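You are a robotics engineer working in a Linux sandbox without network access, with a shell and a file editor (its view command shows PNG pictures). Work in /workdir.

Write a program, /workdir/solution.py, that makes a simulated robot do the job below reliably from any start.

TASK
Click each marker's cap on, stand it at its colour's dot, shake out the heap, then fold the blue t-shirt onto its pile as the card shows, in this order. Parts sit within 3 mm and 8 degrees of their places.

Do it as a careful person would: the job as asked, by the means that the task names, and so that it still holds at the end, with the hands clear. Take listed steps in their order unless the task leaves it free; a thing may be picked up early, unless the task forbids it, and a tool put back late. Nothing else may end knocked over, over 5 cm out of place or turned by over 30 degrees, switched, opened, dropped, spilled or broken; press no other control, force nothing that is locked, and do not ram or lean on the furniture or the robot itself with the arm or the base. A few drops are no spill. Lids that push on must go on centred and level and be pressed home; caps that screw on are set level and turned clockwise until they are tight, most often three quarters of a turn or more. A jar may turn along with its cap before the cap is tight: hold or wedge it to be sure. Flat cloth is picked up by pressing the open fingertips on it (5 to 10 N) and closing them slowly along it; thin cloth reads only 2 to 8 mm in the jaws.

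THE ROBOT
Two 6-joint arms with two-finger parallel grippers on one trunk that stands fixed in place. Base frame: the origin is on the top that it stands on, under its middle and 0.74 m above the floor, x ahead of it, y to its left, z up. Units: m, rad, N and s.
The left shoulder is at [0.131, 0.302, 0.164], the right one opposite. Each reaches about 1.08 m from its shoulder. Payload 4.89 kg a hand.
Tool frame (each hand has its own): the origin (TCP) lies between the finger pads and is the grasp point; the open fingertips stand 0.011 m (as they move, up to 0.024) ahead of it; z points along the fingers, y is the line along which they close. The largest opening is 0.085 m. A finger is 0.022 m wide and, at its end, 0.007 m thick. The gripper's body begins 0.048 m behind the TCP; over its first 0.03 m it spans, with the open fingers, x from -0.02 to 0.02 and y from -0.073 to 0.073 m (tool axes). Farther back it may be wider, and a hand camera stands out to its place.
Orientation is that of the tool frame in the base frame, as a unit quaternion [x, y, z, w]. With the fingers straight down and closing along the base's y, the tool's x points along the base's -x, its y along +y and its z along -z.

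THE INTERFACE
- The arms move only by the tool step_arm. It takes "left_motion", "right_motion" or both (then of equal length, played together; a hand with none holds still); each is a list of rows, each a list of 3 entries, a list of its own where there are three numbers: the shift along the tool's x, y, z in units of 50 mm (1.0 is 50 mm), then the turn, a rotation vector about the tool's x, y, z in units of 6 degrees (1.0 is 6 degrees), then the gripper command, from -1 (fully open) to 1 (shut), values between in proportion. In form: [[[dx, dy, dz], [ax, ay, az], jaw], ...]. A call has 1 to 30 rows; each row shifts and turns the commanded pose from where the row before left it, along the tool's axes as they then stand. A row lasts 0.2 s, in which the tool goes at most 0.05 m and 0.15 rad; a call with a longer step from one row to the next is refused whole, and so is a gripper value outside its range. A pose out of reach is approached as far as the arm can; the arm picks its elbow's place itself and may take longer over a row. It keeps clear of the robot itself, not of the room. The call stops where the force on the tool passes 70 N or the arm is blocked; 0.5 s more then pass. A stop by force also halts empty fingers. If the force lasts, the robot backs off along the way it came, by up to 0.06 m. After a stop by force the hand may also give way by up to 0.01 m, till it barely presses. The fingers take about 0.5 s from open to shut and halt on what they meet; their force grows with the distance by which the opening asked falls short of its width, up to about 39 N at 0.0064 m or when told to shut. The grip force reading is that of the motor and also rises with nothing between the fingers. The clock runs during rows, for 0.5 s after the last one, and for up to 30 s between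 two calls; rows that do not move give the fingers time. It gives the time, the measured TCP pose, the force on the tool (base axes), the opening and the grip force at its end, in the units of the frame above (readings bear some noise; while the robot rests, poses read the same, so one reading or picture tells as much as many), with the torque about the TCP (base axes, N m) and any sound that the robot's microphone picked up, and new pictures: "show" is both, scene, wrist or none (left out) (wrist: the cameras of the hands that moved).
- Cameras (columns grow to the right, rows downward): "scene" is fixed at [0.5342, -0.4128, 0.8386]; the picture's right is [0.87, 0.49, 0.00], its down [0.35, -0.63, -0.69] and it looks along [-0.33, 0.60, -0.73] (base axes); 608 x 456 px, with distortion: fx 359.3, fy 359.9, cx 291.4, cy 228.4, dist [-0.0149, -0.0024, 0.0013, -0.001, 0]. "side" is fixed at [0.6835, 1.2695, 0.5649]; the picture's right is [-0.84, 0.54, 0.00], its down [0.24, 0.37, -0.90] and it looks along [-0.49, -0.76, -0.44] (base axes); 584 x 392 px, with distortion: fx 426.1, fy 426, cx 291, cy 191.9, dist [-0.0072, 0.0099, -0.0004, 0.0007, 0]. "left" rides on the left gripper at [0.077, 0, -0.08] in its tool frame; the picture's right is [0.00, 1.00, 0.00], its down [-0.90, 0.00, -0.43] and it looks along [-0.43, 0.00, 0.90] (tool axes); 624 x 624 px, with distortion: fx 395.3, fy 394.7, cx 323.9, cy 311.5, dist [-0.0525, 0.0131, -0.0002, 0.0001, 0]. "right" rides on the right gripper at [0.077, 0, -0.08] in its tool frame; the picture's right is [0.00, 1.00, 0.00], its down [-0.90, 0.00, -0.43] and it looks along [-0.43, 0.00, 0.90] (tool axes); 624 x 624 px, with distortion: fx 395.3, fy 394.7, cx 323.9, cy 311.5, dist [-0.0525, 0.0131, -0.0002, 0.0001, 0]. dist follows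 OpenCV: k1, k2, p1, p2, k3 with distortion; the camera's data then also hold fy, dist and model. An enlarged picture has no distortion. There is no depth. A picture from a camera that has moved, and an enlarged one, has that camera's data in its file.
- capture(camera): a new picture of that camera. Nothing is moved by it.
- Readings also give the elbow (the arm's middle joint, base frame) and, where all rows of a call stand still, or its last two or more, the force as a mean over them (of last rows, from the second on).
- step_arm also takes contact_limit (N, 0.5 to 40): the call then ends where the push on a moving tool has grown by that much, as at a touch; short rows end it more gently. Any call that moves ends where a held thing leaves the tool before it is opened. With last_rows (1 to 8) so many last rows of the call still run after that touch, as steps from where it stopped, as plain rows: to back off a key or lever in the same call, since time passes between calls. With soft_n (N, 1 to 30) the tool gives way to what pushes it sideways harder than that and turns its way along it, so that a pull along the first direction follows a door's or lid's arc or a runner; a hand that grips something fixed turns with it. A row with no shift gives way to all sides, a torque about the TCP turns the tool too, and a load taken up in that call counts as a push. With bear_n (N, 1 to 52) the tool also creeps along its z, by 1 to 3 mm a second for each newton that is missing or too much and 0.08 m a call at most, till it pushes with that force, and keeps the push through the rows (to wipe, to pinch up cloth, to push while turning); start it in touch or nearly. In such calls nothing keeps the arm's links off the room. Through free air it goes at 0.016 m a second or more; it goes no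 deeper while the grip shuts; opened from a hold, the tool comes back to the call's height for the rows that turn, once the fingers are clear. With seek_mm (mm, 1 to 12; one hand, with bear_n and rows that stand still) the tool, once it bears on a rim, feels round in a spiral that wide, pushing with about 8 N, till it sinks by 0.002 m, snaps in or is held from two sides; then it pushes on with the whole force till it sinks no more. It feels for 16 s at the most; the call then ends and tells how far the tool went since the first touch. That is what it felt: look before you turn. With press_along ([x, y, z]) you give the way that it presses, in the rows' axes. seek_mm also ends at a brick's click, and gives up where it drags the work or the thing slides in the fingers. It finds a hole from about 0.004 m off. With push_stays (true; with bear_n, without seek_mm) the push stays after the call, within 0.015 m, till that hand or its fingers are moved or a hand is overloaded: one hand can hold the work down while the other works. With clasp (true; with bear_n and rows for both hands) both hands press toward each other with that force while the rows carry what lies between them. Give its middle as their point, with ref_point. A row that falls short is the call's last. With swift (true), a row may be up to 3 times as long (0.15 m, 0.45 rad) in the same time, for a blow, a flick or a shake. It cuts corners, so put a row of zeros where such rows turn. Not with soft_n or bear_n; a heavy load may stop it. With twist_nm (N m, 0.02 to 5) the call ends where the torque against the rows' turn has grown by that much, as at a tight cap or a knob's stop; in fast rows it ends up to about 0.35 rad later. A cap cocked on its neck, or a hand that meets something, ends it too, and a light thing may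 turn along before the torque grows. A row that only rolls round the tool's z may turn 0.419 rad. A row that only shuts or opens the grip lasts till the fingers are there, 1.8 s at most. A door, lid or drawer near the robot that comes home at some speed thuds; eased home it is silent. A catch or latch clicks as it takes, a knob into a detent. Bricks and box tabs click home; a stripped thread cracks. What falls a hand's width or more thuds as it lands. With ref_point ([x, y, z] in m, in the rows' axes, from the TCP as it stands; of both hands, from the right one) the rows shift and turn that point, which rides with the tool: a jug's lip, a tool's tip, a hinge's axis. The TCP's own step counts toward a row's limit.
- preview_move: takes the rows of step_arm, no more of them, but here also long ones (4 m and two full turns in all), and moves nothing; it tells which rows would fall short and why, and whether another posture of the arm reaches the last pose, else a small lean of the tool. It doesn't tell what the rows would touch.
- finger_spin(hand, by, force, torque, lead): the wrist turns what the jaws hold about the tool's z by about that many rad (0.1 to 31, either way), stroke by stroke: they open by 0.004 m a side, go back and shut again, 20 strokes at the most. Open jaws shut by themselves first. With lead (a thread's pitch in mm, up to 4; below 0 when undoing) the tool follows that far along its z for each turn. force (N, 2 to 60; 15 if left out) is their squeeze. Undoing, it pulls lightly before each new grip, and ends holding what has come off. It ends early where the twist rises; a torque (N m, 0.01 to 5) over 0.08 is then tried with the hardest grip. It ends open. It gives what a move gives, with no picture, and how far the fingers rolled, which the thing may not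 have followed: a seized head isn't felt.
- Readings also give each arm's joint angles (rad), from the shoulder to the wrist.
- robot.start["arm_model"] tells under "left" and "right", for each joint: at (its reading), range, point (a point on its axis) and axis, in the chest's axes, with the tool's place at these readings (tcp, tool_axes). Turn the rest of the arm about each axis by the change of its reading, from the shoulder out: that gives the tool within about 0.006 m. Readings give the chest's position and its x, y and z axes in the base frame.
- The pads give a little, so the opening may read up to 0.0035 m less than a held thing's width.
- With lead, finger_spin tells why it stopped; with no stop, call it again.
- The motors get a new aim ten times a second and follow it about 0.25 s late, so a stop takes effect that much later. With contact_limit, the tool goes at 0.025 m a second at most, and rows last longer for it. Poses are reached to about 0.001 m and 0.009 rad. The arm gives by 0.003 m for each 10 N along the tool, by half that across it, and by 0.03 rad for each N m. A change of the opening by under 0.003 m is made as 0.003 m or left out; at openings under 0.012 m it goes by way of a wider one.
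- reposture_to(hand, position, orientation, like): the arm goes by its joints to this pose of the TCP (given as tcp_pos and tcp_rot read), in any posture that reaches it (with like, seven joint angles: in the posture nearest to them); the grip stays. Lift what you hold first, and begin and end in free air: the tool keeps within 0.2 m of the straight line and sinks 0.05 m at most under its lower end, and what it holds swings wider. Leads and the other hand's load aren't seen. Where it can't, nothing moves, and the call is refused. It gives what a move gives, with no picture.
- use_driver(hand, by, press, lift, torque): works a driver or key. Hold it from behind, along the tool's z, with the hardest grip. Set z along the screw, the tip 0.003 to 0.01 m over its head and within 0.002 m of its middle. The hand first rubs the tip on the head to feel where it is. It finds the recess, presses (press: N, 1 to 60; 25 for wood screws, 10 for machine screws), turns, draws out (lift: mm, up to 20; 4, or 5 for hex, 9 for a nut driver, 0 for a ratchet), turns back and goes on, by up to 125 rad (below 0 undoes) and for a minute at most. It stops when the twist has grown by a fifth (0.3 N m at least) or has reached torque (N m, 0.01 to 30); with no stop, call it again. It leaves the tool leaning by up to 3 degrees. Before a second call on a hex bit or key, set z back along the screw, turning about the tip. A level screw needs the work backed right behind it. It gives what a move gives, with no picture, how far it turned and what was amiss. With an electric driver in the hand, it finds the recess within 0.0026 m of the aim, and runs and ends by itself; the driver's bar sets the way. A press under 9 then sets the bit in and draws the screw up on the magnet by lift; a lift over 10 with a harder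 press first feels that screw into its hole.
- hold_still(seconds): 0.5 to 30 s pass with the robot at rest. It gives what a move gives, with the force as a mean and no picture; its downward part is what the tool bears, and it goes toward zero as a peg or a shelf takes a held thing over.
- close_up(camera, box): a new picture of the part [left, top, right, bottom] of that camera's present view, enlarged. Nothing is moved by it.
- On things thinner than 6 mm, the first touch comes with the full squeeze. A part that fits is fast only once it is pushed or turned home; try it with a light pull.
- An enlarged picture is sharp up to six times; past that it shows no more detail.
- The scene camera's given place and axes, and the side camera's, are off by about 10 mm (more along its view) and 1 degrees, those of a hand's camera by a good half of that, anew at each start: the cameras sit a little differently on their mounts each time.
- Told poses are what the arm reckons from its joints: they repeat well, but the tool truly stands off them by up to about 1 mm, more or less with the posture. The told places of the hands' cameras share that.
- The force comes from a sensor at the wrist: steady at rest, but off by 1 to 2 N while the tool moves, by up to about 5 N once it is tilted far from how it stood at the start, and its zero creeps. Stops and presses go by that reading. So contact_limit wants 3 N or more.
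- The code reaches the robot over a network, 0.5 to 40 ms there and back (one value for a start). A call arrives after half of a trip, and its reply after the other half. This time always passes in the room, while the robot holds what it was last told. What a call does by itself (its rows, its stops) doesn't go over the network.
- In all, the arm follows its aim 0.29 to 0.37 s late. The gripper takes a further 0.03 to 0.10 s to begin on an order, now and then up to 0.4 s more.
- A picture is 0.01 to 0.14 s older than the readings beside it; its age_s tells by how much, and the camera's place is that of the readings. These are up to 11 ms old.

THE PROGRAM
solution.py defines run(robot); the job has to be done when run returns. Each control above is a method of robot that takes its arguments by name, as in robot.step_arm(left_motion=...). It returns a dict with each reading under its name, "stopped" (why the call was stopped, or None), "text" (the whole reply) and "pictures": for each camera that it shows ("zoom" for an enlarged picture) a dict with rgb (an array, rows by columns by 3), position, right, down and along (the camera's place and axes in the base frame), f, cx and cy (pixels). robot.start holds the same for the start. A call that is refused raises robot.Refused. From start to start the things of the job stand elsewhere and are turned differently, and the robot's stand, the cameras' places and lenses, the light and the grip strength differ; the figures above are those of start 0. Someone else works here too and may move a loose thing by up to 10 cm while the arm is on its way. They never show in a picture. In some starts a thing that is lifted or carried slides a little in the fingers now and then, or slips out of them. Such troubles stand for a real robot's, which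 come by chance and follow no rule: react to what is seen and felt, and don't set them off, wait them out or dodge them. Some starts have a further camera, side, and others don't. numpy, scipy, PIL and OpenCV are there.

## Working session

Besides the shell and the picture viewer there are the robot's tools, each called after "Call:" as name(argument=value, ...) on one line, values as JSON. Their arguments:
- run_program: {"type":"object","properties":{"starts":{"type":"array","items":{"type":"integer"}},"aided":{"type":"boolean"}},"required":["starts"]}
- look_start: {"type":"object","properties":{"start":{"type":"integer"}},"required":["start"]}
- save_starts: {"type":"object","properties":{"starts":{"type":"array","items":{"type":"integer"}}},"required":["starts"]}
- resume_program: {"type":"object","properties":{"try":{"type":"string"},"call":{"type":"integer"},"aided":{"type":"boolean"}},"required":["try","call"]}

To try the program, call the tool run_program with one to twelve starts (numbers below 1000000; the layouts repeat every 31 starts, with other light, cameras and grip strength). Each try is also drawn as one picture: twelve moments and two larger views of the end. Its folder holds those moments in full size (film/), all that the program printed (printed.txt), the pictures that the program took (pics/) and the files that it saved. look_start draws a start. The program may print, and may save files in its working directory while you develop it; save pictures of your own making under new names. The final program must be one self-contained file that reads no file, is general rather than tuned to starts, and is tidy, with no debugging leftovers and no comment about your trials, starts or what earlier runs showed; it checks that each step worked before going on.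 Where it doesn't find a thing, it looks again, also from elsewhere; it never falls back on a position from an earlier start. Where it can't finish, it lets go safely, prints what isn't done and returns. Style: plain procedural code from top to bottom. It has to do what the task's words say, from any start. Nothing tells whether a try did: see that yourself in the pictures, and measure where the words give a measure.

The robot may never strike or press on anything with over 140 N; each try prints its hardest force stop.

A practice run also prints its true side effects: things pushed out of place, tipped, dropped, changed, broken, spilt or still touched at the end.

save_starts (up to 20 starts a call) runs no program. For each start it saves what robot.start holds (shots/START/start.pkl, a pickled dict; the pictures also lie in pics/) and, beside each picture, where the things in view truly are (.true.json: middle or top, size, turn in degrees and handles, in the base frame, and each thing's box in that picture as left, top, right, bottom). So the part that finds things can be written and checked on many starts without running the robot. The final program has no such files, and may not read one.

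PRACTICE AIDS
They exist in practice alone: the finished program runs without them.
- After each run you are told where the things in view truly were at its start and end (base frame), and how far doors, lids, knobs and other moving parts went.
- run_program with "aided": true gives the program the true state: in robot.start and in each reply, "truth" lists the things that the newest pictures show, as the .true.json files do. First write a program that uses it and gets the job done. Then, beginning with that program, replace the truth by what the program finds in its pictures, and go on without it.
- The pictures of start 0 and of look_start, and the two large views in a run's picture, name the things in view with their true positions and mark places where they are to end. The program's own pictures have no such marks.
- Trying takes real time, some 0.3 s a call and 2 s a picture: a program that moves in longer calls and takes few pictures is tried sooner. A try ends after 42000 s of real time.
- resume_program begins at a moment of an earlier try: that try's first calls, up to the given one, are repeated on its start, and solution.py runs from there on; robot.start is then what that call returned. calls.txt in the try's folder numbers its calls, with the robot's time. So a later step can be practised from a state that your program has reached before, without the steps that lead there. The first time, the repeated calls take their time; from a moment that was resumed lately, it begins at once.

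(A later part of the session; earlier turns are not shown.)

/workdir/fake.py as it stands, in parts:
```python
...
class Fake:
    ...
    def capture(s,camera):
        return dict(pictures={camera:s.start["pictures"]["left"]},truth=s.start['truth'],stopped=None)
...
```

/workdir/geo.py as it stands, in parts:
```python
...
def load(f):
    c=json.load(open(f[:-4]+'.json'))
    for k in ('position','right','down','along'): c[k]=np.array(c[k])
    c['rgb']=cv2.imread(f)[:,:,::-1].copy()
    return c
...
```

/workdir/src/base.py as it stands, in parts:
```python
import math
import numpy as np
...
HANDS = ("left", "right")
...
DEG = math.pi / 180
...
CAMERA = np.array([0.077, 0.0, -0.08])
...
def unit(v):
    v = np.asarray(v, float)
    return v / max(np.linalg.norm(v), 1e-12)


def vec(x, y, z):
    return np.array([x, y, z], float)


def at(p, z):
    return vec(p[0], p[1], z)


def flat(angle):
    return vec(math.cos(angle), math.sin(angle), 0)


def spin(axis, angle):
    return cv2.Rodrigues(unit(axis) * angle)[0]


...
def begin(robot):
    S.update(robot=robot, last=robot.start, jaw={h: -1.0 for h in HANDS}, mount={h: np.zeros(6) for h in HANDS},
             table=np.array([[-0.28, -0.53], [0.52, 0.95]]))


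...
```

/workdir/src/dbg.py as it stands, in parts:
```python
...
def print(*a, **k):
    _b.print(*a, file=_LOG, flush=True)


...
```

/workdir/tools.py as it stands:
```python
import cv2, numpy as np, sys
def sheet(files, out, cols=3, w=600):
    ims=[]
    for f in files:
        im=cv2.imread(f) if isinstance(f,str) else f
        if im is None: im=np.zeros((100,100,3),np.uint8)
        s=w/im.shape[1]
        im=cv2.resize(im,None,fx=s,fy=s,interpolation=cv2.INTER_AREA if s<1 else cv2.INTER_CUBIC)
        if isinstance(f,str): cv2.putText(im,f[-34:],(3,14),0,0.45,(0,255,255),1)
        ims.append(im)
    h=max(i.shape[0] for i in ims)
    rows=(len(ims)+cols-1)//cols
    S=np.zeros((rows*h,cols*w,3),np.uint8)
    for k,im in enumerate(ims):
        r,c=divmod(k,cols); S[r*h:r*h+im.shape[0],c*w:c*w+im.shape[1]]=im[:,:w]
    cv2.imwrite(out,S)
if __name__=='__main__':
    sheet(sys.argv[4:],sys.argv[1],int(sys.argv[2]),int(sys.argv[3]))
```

View /workdir/tmp/a.png

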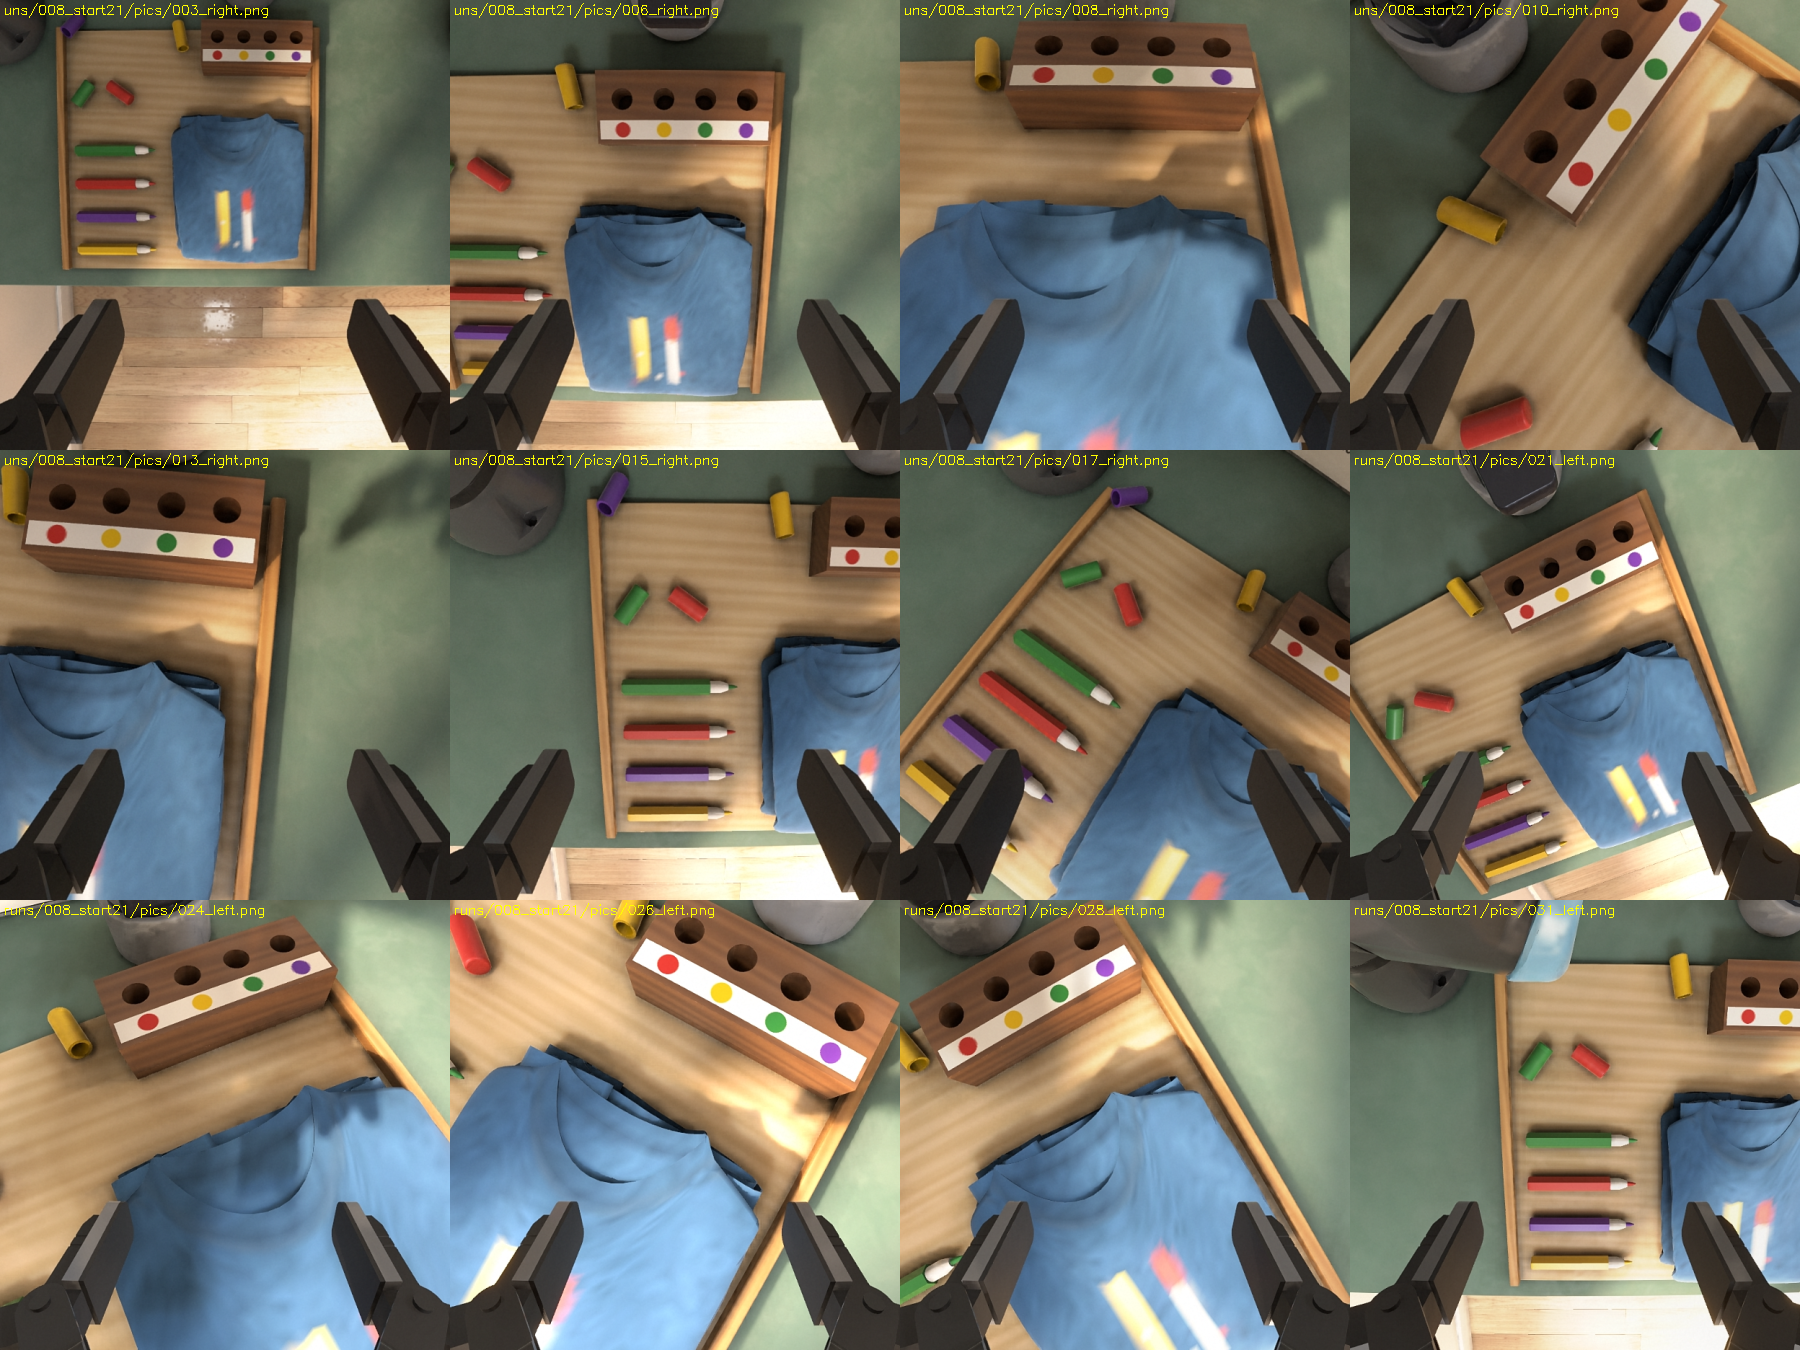

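```bash
cd /workdir; cat > t4.py <<'EOF'
import cv2, numpy as np, glob
from tools import sheet
ims=[]
for d in sorted(glob.glob('runs/008_start*')):
    fs=[f for f in sorted(glob.glob(d+'/pics/*_right.png'))][-2:]
    px=np.vstack([cv2.GaussianBlur(cv2.imread(f),(0,0),0.8)[:400].reshape(-1,3) for f in fs])
    px=px[px.max(1)>30]
    L=np.log(px+6.0)
    a=L[:,2]-L[:,1]; b=L[:,0]-L[:,1]
    im=np.zeros((400,400,3),np.uint8)+40
    for k in range(-4,5):
        im[200+k*50-1 if k==4 else 200+k*50,:]=70 if k else 120; im[:,200+k*50-1 if k==4 else 200+k*50]=70 if k else 120
    i=np.clip((200-b*100).astype(int),0,399); j=np.clip((200+a*100).astype(int),0,399)
    H=np.zeros((400,400)); np.add.at(H,(i,j),1)
    ok=H[i,j]>=2
    im[i[ok],j[ok]]=(px[ok]*1.0/px[ok].max(1,keepdims=True)*np.clip(80+35*np.log(H[i,j][ok]),0,255)[:,None]).astype(np.uint8)
    cv2.putText(im,d[-8:],(3,14),0,0.5,(255,255,255),1)
    ims.append(im)
sheet(ims,'tmp/a.png',4,400)
EOF
python3 t4.py
```

```text
(no output)
```

View /workdir/tmp/a.png

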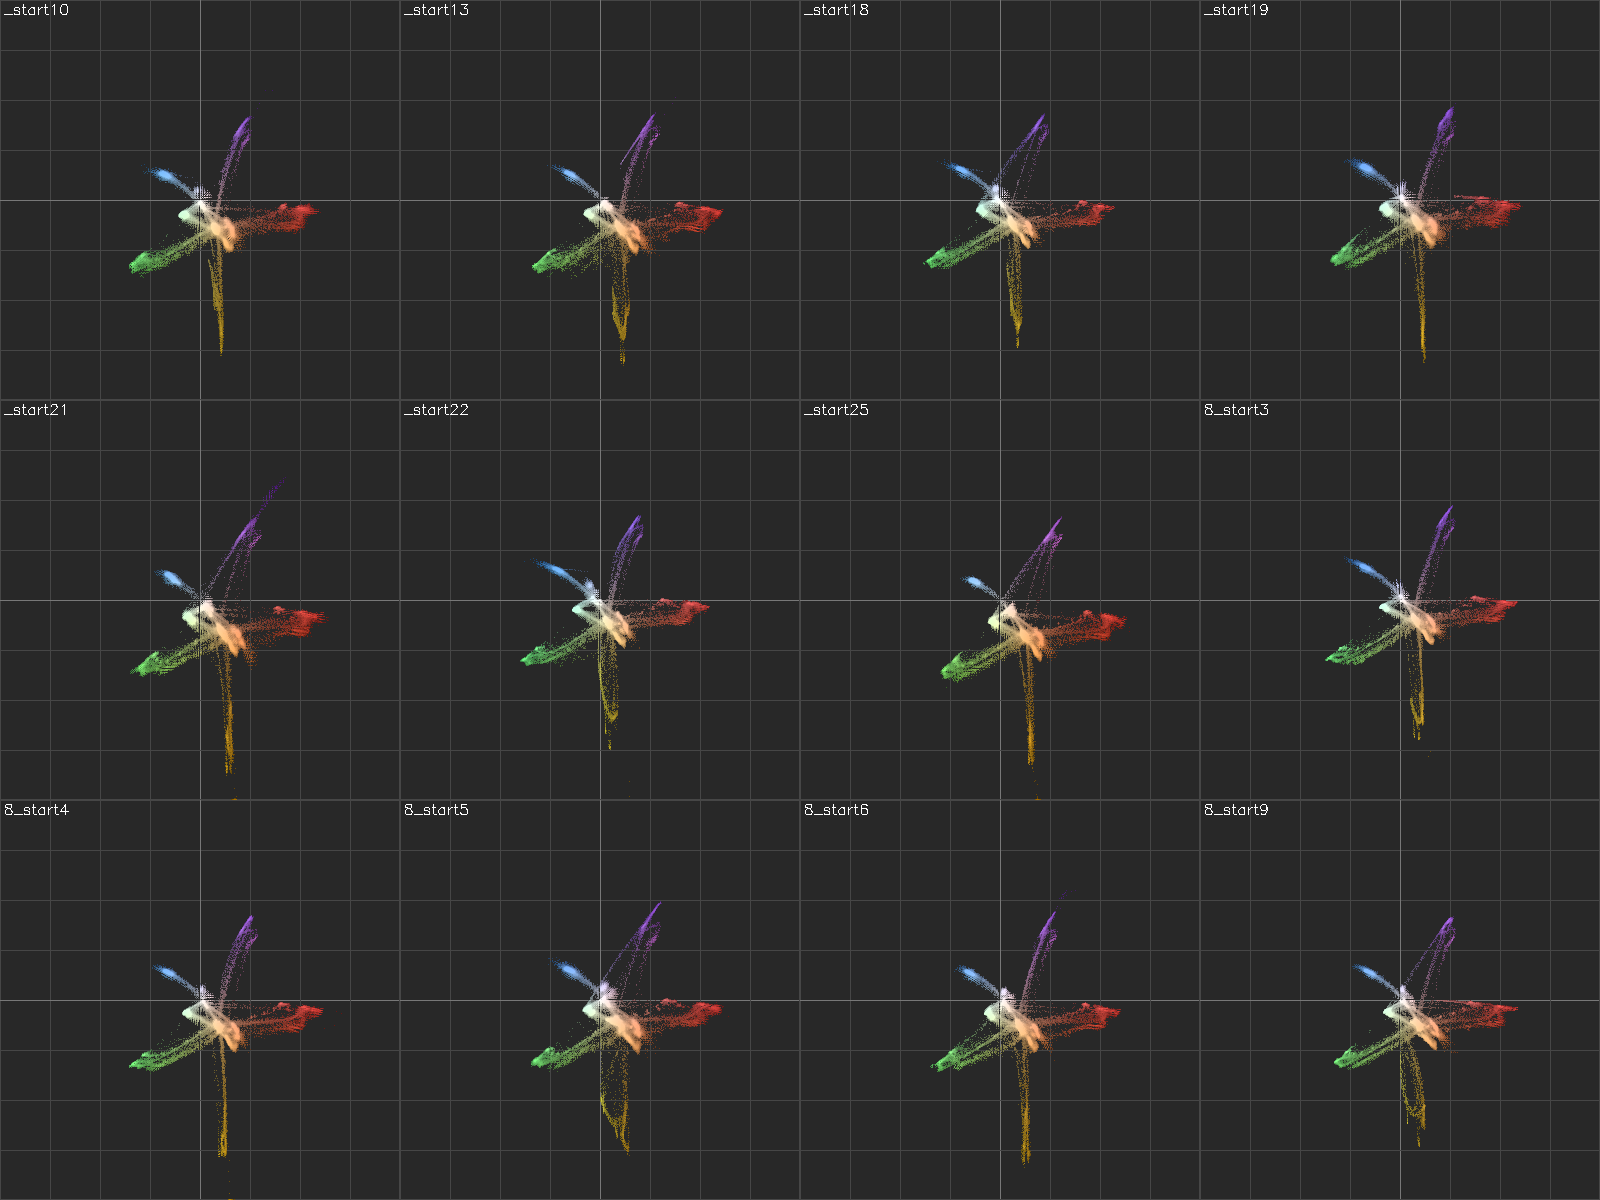

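```bash
cd /workdir; cat > src/cam.py <<'EOF'


def view(picture, hand):
    """A hand camera's picture with its lens, its told place, and the tool's axes when it was taken."""
    u, _, vt = np.linalg.svd(np.column_stack([picture["right"], picture["down"], picture["along"]]))
    lens = np.array([[picture["f"], 0, picture["cx"]], [0, picture.get("fy", picture["f"]), picture["cy"]], [0, 0, 1.0]])
    v = {"hand": hand, "rgb": picture["rgb"], "lens": lens, "dist": np.array(picture.get("dist", np.zeros(5)), float),
         "told": (np.array(picture["position"], float), u @ vt)}
    return mounted(v, S["mount"][hand])


def mounted(v, mount):
    place, axes = v["told"]
    return dict(v, place=place + axes @ mount[:3], axes=axes @ cv2.Rodrigues(mount[3:])[0])


def snap(hand):
    return view(S["robot"].capture(camera=hand)["pictures"][hand], hand)


def project(v, points):
    local = (np.reshape(points, (-1, 3)) - v["place"]) @ v["axes"]
    xy = local[:, :2] / np.maximum(local[:, 2:], 1e-3)
    r2 = np.minimum((xy ** 2).sum(1, keepdims=True), 2.0)
    k1, k2, p1, p2, _ = v["dist"]
    x, y = xy[:, :1], xy[:, 1:]
    xy = xy * (1 + k1 * r2 + k2 * r2 ** 2) + np.hstack([2 * p1 * x * y + p2 * (r2 + 2 * x * x), p1 * (r2 + 2 * y * y) + 2 * p2 * x * y]) * (r2 < 2)
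    return xy * v["lens"][[0, 1], [0, 1]] + v["lens"][:2, 2]


def rays(v, pixels):
    n = cv2.undistortPoints(np.array(pixels, float).reshape(-1, 1, 2), v["lens"], v["dist"]).reshape(-1, 2)
    return np.column_stack([n, np.ones(len(n))]) @ v["axes"].T


def on_level(v, pixels, z):
    d = rays(v, pixels)
    return v["place"] + d * (z - v["place"][2]) / d[:, 2:]


def from_above(v, corner, size, z, cell):
    """The picture laid onto the level z: rows run along x from the corner, columns along y."""
    xs, ys = (corner[k] + cell * np.arange(round(size[k] / cell)) for k in (0, 1))
    uv = project(v, np.stack(np.meshgrid(xs, ys, [z], indexing="ij"), -1)).reshape(len(xs), len(ys), 2).astype(np.float32)
    return cv2.remap(v["rgb"], uv[..., 0], uv[..., 1], cv2.INTER_LINEAR), uv


def sample(v, points):
    uv = project(v, points).astype(np.float32)
    return cv2.remap(v["rgb"], uv[None, :, 0], uv[None, :, 1], cv2.INTER_LINEAR)[0].astype(float)


def aim(target, R, distance, across=0.0, up=0.0):
    """The tool pose from which its camera sees the target clear of the fingers."""
    return np.array(target, float) - R @ (CAMERA + distance * unit([up - 0.17, across, 1])), R


def chroma(rgb):
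    logs = np.log(np.asarray(rgb, np.float32) + 6)
    return logs[..., 0] - logs[..., 1], logs[..., 2] - logs[..., 1]


def tinted(rgb, colour):
    a, b = chroma(rgb)
    tests = {"red": (a + 0.6 * b > 0.45) & (b < 0.15), "yellow": (a + b < -0.48) & (a > -0.1),
             "green": (a + 0.5 * b < -0.55) & (a < -0.2) & (b < -0.15), "purple": (b > 0.28) & (a > 0.12),
             "blue": (b > 0.08) & (b - a > 0.3) & (a < 0), "white": (np.abs(a - 0.03) < 0.13) & (np.abs(b + 0.04) < 0.2)}
    return tests[colour] & (np.max(rgb, axis=-1) > (70 if colour == "white" else 22))


def blobs(v, colour):
    """The pixels of each patch of that colour."""
    mask = ndimage.binary_opening(tinted(cv2.GaussianBlur(v["rgb"], (0, 0), 0.7), colour))
    labels, _ = ndimage.label(ndimage.binary_fill_holes(ndimage.binary_closing(mask)))
    found = [np.argwhere(labels[box] == k + 1)[:, ::-1] + [box[1].start, box[0].start] for k, box in enumerate(ndimage.find_objects(labels))]
    return [b for b in found if len(b) > 25]


def ring(centre, axis, radius, n=16):
    u = unit(np.cross(axis, Z if abs(axis[2]) < 0.9 else X))
    t = np.arange(n)[:, None] * 2 * math.pi / n
    return centre + radius * (np.cos(t) * u + np.sin(t) * np.cross(axis, u))


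def find_dots(v):
    """The pixel of each colour's dot: a small round patch on a white strip."""
    dots = {}
    for colour in COLOURS:
        for blob in blobs(v, colour):
            points = on_level(v, blob, BLOCK_TOP)
            middle, spread = points.mean(0), np.sqrt(np.linalg.eigvalsh(np.cov(points[:, :2].T)))
            whole = blob.min() > 1 and blob.max() < len(v["rgb"]) - 2
            if whole and 0.002 < spread[0] and spread[1] < min(0.0045, 1.25 * spread[0]):
                if tinted(sample(v, ring(middle, Z, 0.0095)), "white").mean() > 0.5:
                    dots[colour] = project(v, middle)[0]
    return dots


def fit_mounts(views):
    """Where the hand cameras truly sit and where the dots are, from several views of the dots."""
    seen = [(v, find_dots(v)) for v in views]
    first = [np.median([on_level(v, d[c], BLOCK_TOP)[0] for v, d in seen if c in d], axis=0) for c in COLOURS]

    def misses(x):
        mounts, dots = dict(zip(HANDS, x[:12].reshape(2, 6))), dict(zip(COLOURS, x[12:].reshape(4, 3)))
        out = [(project(mounted(v, mounts[v["hand"]]), dots[c])[0] - d[c]) / 0.7 for v, d in seen for c in d]
        return np.concatenate(out + [x[:12] / np.tile([0.006] * 3 + [0.012] * 3, 2), (x[14::3] - BLOCK_TOP) / 0.001])

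    fit = least_squares(misses, np.r_[np.zeros(12), np.ravel(first)], x_scale=0.01, loss="soft_l1", f_scale=2.0)
    S["mount"] = dict(zip(HANDS, fit.x[:12].reshape(2, 6)))
    S["dots"] = dict(zip(COLOURS, fit.x[12:].reshape(4, 3)))
    return float(np.sqrt(np.mean(fit.fun ** 2)))
EOF
python3 - <<'EOF'
s=open('/workdir/src/base.py').read()
s=s.replace('''S = {}
''','''COLOURS = ("red", "yellow", "green", "purple")
BLOCK_TOP = 0.049
S = {}
''',1)
open('/workdir/src/base.py','w').write(s)
EOF
cat > off.py <<'EOF'
import pickle, numpy as np, json, glob, cv2, re
np.set_printoptions(precision=4,suppress=True,linewidth=200)
def env(*files):
    G={}
    exec(''.join(open('/workdir/src/'+f).read() for f in files),G)
    class R: pass
    r=R(); r.start=pickle.load(open('/workdir/shots/0/start.pkl','rb')); G['begin'](r)
    return G
def pic(f):
    c=json.load(open(f[:-4]+'.json')); c['rgb']=cv2.imread(f)[:,:,::-1].copy(); return c
def views(G,d):
    return [dict(G['view'](pic(f),f.split('_')[-1][:-4]),file=f) for f in sorted(glob.glob(d+'/pics/*.png')) if '/000_' not in f and re.search('left|right',f)]
def truth(n):
    T={}
    for f in glob.glob(f'/workdir/shots/{n%31}/pics/*.true.json'):
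        for t in json.load(open(f))['things']: T[t['name']]=t
    return T
EOF
cat > t5.py <<'EOF'
from off import *
import time
for d in sorted(glob.glob('runs/008_start*')):
    G=env('base.py','kin.py','cam.py'); n=int(d.split('start')[1]); T=truth(n)
    sh=np.round((np.array(T["red marker"]["centre"]) - [0.34, -0.121, 0.017]) / 0.05) * 0.05
    V=views(G,d); t=time.time()
    r=G['fit_mounts'](V)
    D=np.array(list(G['S']['dots'].values()))-sh
    print(n,''.join(str(len(G['find_dots'](v))) for v in V),f'{r:.2f} {time.time()-t:.1f}s',(D.mean(0)*1000).round(1),(np.diff(D[:,1])*1000).round(1),((D[3,0]-D[0,0])*1000).round(1),*[(m*1000).round(0) for m in G['S']['mount'].values()])
EOF
python3 t5.py
```

```text
10 444442244442 0.31 3.6s [147.8 108.3  48.8] [40.1 40.  40. ] 0.1 [ 3. -6. -7. -3.  0. -4.] [-0.  2. -0. -3.  2.  7.]
13 444442244442 0.39 3.6s [147.  107.6  49. ] [40.1 40.  40. ] -0.2 [-0.  5.  7. -8.  6. -2.] [ 4. -3.  3. -0.  2.  4.]
18 444442244442 0.81 3.5s [146.9 107.6  49.1] [40.1 40.  40.1] 0.1 [-3. -0. -3. -1. -2.  2.] [  0.   1. -20.  -4.   7.  -3.]
19 444432244441 0.37 3.4s [147.8 108.1  48.9] [40.1 40.  40. ] 0.1 [-5.  5. 10.  1. -6.  6.] [ 6. -0. -2.  9. -1. -2.]
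21 444442244442 0.35 3.4s [147.7 107.8  49.1] [40.2 40.  40. ] 0.1 [ 2. -7. -1.  1. -1.  0.] [-1. -5. 11. -0. 10. -2.]
22 444442244441 0.38 3.4s [148.  108.4  49.2] [40.1 40.  40. ] 0.0 [-5. -3.  8. -0. -5. -2.] [-1. -0. -5. -7. -0.  9.]
25 344442244442 0.40 3.5s [147.3 108.3  48.9] [40.1 40.  40. ] 0.2 [-1.  3. -2.  4. -1. -7.] [  2.  -6.   6. -15.  -0.  -9.]
3 444442244442 0.38 3.6s [147.7 108.2  48.9] [40.1 40.  40. ] 0.1 [  3.  -5.  14.  -5.   6. -10.] [ 2. -2.  1.  3. -1. -1.]
4 444441244441 0.53 3.6s [147.2 107.6  49.5] [40. 40. 40.] 0.0 [-4.  3. 16. -5.  3. -1.] [ -0.  -4.  12.  -1.   7. -12.]
5 444442244442 0.29 3.5s [147.6 108.   48.8] [40.1 40.  39.9] 0.3 [ 2.  2. -7.  6. 10. 10.] [ 0.  1. -7.  3.  2. -6.]
6 444442244442 0.33 3.5s [147.  107.8  49.1] [40.1 40.  40. ] -0.1 [-1. -3. -3.  3. 15. -1.] [  4.  -2. -10.   1.   4. -10.]
9 444442244442 0.36 3.5s [147.6 108.4  48.7] [40.1 40.  40. ] -0.1 [ 6.  1. 10. 15. -4. -6.] [ -1.  -4. -10.   5. -11.   2.]
```

```bash
cd /workdir; sed -i 's/np.tile(\[0.006\] \* 3 + \[0.012\] \* 3, 2)/np.tile([0.005, 0.005, 0.012] + [0.01] * 3, 2)/' src/cam.py; cat > t5.py <<'EOF'
from off import *
from tools import sheet
ims=[]
for d in ['runs/008_start21','runs/008_start9']:
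    G=env('base.py','kin.py','cam.py'); n=int(d.split('start')[1])
    V=views(G,d); G['fit_mounts'](V); V=views(G,d)
    m=np.mean(list(G['S']['dots'].values()),0)
    for v in (V[3],V[9]):
        im,_=G['from_above'](v,m[:2]-[0.06,0.1],(0.09,0.2),0.049,0.00025)
        im=im[:,:,::-1].copy()
        for k in range(0,800,40): im[::4,k]=255
        for k in range(0,360,40): im[k,::4]=255
        ims.append(im)
sheet(ims,'tmp/a.png',2,800)
EOF
python3 t5.py; grep -h -o '{"name": "marker block[^}]*}' shots/5/pics/*.true.json | head -1
```

```text
{"name": "marker block", "centre": [0.127, 0.108, 0.029], "size": [0.17, 0.068, 0.04], "yaw": 90.0, "tilt": 0, "foot_top_z": [0.009, 0.049]}
```

View /workdir/tmp/a.png

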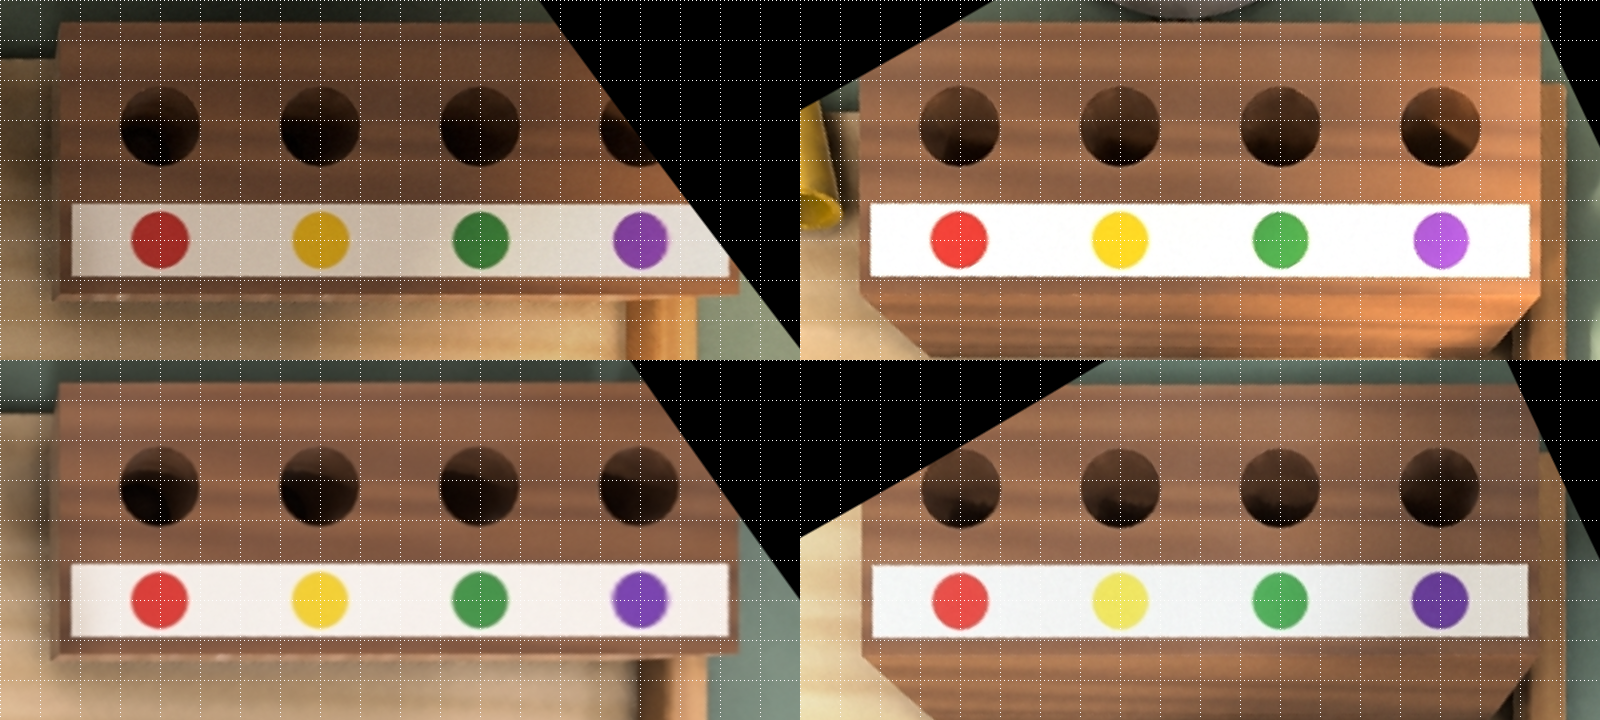

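```bash
cd /workdir; cat > src/rods.py <<'EOF'


LENGTHS = {"cap": 0.042, "marker": 0.100, "capped": 0.142}
RADIUS = 0.0093
COMPASS = np.array([flat(k * math.pi / 12)[:2] for k in range(24)]).T


def ends(rod):
    return rod["centre"] - rod["axis"] * rod["length"] / 2, rod["centre"] + rod["axis"] * rod["length"] / 2


def outline_miss(v, blob, a, b):
    """By how many pixels the patch reaches past the outline of a rod from a to b, in each direction."""
    axis = unit(b - a)
    return (blob @ COMPASS).max(0) + 0.4 - (project(v, np.vstack([ring(a, axis, RADIUS), ring(b, axis, RADIUS)])) @ COMPASS).max(0)


def fit_rod(sights, a, b):
    """The rod whose outline best matches the patches in these views, and the miss that is left, in metres."""
    def misses(x):
        return np.concatenate([outline_miss(v, blob, x[:3], x[3:]) * np.linalg.norm(a - v["place"]) / v["lens"][0, 0] for v, blob in sights])

    fit = least_squares(misses, np.r_[a, b], diff_step=1e-4, x_scale=0.01, max_nfev=25)
    a, b = fit.x[:3], fit.x[3:]
    return {"centre": (a + b) / 2, "axis": unit(b - a), "length": np.linalg.norm(b - a), "miss": np.sqrt(np.mean(fit.fun ** 2))}


def hulls(v, colour):
    whole = [b for b in blobs(v, colour) if b.min() > 1 and b.max() < len(v["rgb"]) - 2]
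    return [cv2.convexHull(b.astype(np.int32))[:, 0].astype(float) for b in whole]


def guess(v, hull, z):
    points = on_level(v, hull, z)
    (x, y), sides, angle = cv2.minAreaRect((points[:, :2] * 1000).astype(np.float32))
    return vec(x, y, z * 1000) / 1000, flat((angle + 90 * (sides[1] > sides[0])) * DEG), max(sides) / 1000, min(sides) / 1000


def find_rods(views):
    """Caps, markers and capped markers that lie about, by colour and kind; a marker's axis points to its tip."""
    rods = {}
    for colour in COLOURS:
        seen = [[(v, h, *guess(v, h, 0.018)) for h in hulls(v, colour)] for v in views]
        seen = [[s for s in group if 0.016 < s[4] < 0.18 and 0.012 < s[5] < 0.04] for group in seen]
        for one, two in itertools.combinations(seen, 2):
            for first, second in itertools.product(one, two):
                middle, axis, length = first[2:5]
                if np.linalg.norm(middle - second[2]) > 0.025 or abs(length - second[4]) > 0.04:
                    continue
                tries = [(middle - axis * (length / 2 - 0.003), middle + axis * (length / 2 - 0.003))]
                tries += [(at(middle, 0.009), at(middle, 0.051))] * (length < 0.06)
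                rod = min((fit_rod([first[:2], second[:2]], *t) for t in tries), key=lambda r: r["miss"] + 0.1 * max(0, 0.036 - r["length"]))
                kind = min(LENGTHS, key=lambda k: abs(LENGTHS[k] - rod["length"]))
                rod["miss"] += 0.1 * abs(LENGTHS[kind] - rod["length"])
                low = min(e[2] for e in ends(rod))
                if rod["miss"] < rods.get((colour, kind), {"miss": 0.002})["miss"] and -0.006 < low < 0.04:
                    rods[colour, kind] = settle(dict(rod, colour=colour, kind=kind, length=LENGTHS[kind]), [first[0], second[0]])
    return rods


def settle(rod, views):
    """The rod set exactly on what bears it, and turned so that its axis points to the tip or the cap."""
    floor = 0.009 if on_board(rod["centre"], 0.002) else 0.0
    rest = floor + (0.008 if rod["kind"] == "marker" else 0.009)
    if abs(rod["axis"][2]) < 0.17 and abs(rod["centre"][2] - rest) < 0.005:
        rod.update(centre=at(rod["centre"], rest), axis=unit(at(rod["axis"], 0)))
    if abs(rod["axis"][2]) > 0.93:
        rod.update(centre=at(rod["centre"], floor + rod["length"] / 2), axis=-Z)
    if rod["kind"] == "marker":
        beyond = np.linspace(0.054, 0.066, 7)[:, None] * rod["axis"]
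        tint = [sum(np.hypot(*chroma(sample(v, rod["centre"] + side * beyond))).mean() for v in views) for side in (1, -1)]
        rod["axis"] = rod["axis"] * (1 if tint[0] < tint[1] else -1)
    if rod["kind"] == "capped" and rod["axis"] @ S["laid"].get(rod["colour"], Y) < 0:
        rod["axis"] = -rod["axis"]
    return rod


def on_board(p, margin):
    return np.all(np.abs(p[:2] - S["shift"][:2] - [0.285, -0.002]) < np.array([0.2, 0.215]) + margin)


def refit(v, rod):
    """The rod's place in one more view, or None if it isn't there."""
    def placed(x):
        return dict(rod, centre=rod["centre"] + at(x, 0), axis=spin(Z, x[2]) @ rod["axis"])

    scale = np.linalg.norm(rod["centre"] - v["place"]) / v["lens"][0, 0]
    for hull in hulls(v, rod["colour"]):
        offset = guess(v, hull, rod["centre"][2])[0] - rod["centre"]
        if np.linalg.norm(offset) < 0.02:
            fit = least_squares(lambda x: outline_miss(v, hull, *ends(placed(x))) * scale, at(offset, 0), x_scale=[0.01, 0.01, 0.3], max_nfev=25)
            if np.sqrt(np.mean(fit.fun ** 2)) < 0.0015:
                return placed(fit.x)
    return None
EOF
sed -i 's/^import math$/import itertools\nimport math/; s/S.update(robot=robot, last=robot.start,/S.update(robot=robot, last=robot.start, laid={},/' src/base.py
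cat > t6.py <<'EOF'
from off import *
import time
for d in sorted(glob.glob('runs/008_start*')):
    G=env('base.py','kin.py','cam.py','rods.py'); n=int(d.split('start')[1]); T=truth(n)
    G['fit_mounts'](views(G,d)); V=views(G,d); S=G['S']
    S['shift']=np.mean(list(S['dots'].values()),0)-[0.1475,0.108,0.049]
    t=time.time(); R=G['find_rods']([V[0],V[5],V[6]])
    print(n,f'{time.time()-t:.1f}s',end=' ')
    for c in G['COLOURS']:
        for k,name in (('cap',c+' marker cap'),('marker',c+' marker'),('capped',None)):
            r=R.get((c,k))
            if r is None:
                if name: print(c[0]+k[0],'MISSING',end=' ')
                continue
            e=(r['centre']+(r['axis']*0.016 if k=='marker' else 0)-T[name]['centre'])*1000 if name else 'FALSE'
            print(f"{c[0]}{k[0]}{np.round(e).astype(int).tolist()}{r['miss']*1000:.1f}"+(f"z{r['axis'][2]:.1f}" if r['axis'][2] else ''),end=' ')
    print()
EOF
python3 t6.py | sed 's/, /,/g'
```

```text
10 1.3s rc[0,0,0]0.5z-0.2 rm[1,0,0]0.9 yc[0,0,0]0.6z-0.2 ym MISSING gc[0,0,1]1.0z0.3 gm[0,0,0]1.1 pc[0,0,-1]0.7 pm[1,0,0]1.3 
13 1.4s rc[1,0,0]0.5z-0.3 rm[0,-1,0]0.9 yc[-1,0,-1]0.7 ym MISSING gc[0,0,2]0.7z-0.4 gm[1,-1,0]1.3 pc[-1,-2,-3]0.4z0.3 pm[0,-1,0]1.5 
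18 1.0s rc[0,0,0]1.2z-1.0 rm[0,-2,0]1.0 yc[0,0,-1]0.7 ym MISSING gc[-1,-1,0]0.8z0.3 gm[0,-2,0]1.1 pc MISSING pm[0,-2,0]1.2 
19 1.3s rc[2,0,3]0.6z-0.4 rm[0,0,0]0.8 yc[0,1,0]0.4 ym MISSING gc[0,0,-1]0.9 gm[1,0,0]1.4 pc[0,-1,0]0.6 pm[1,0,0]1.1 
21 1.2s rc[0,-1,-1]0.3 rm[1,-1,0]0.9 yc[0,-1,-1]0.6 ym MISSING gc[-1,0,0]0.8z-0.4 gm[2,-1,0]1.3 pc[1,0,0]0.5z-0.4 pm[0,-1,0]1.6 
22 1.2s rc[2,0,4]0.5z0.3 rm[1,0,0]1.1 yc[1,0,1]0.4z-0.2 ym MISSING gc[0,-2,0]0.7z-1.0 gm[2,0,0]1.3 pc[2,0,-1]0.5 pm MISSING 
25 1.3s rc[-1,0,-1]0.5 rm[0,0,0]0.9 yc[-1,1,-1]0.4 ym MISSING gc[-1,-2,-3]0.8z0.4 gm[1,-1,6]1.2z0.2 pc[0,0,1]1.3z0.3 pm MISSING 
3 1.3s rc[0,-1,2]0.7z0.2 rm[0,0,0]0.8 yc[0,1,-1]0.5z-0.3 ym MISSING gc[-1,-2,0]0.9z-1.0 gm[1,-1,0]1.5 pc[0,1,2]0.5z-0.2 pm[1,-1,0]1.2 
4 1.1s rc[0,-1,-1]0.6 rm[0,0,0]1.0 yc[-1,-1,-1]0.4 ym MISSING gc[-1,-3,0]0.9z-1.0 gm[0,0,0]1.5 pc[1,-1,-1]0.6 pm[1,0,0]1.3 
5 1.3s rc[0,0,1]0.4z0.2 rm[0,-1,0]0.8 yc[0,1,-1]0.5 ym MISSING gc[-1,1,0]0.9z-0.4 gm[1,-1,0]1.5 pc[0,0,-1]0.7 pm[0,-1,0]1.4 
6 1.2s rc[1,0,-1]0.4 rm[0,-1,0]0.8 yc[0,0,-1]0.5 ym MISSING gc[0,-1,0]0.9z0.2 gm[1,-1,0]1.5 pc[0,-2,-1]0.6 pm[1,-1,0]1.3 
9 1.2s rc[0,1,0]0.7 rm[0,0,0]0.9 yc MISSING ym MISSING gc[1,1,0]1.2z0.2 gm[1,0,0]1.5 pc[-1,1,0]0.6 pm[1,0,0]1.4 
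```

```bash
cd /workdir; cat > t7.py <<'EOF'
from off import *
from tools import sheet
ims=[]
for d,k in (('runs/008_start25',5),('runs/008_start22',5),('runs/008_start9',6),('runs/008_start18',0)):
    G=env('base.py','kin.py','cam.py','rods.py')
    v=views(G,d)[k]; im=cv2.resize(v['rgb'][:,:,::-1],None,fx=2,fy=2,interpolation=cv2.INTER_CUBIC)
    for c in G['COLOURS']:
        for h in G['hulls'](v,c): cv2.polylines(im,[(h*2+0.5).astype(np.int32)],True,(255,255,255),1)
    ims.append(im[:1100,:900])
sheet(ims,'tmp/a.png',2,800)
EOF
python3 t7.py
```

```text
(no output)
```

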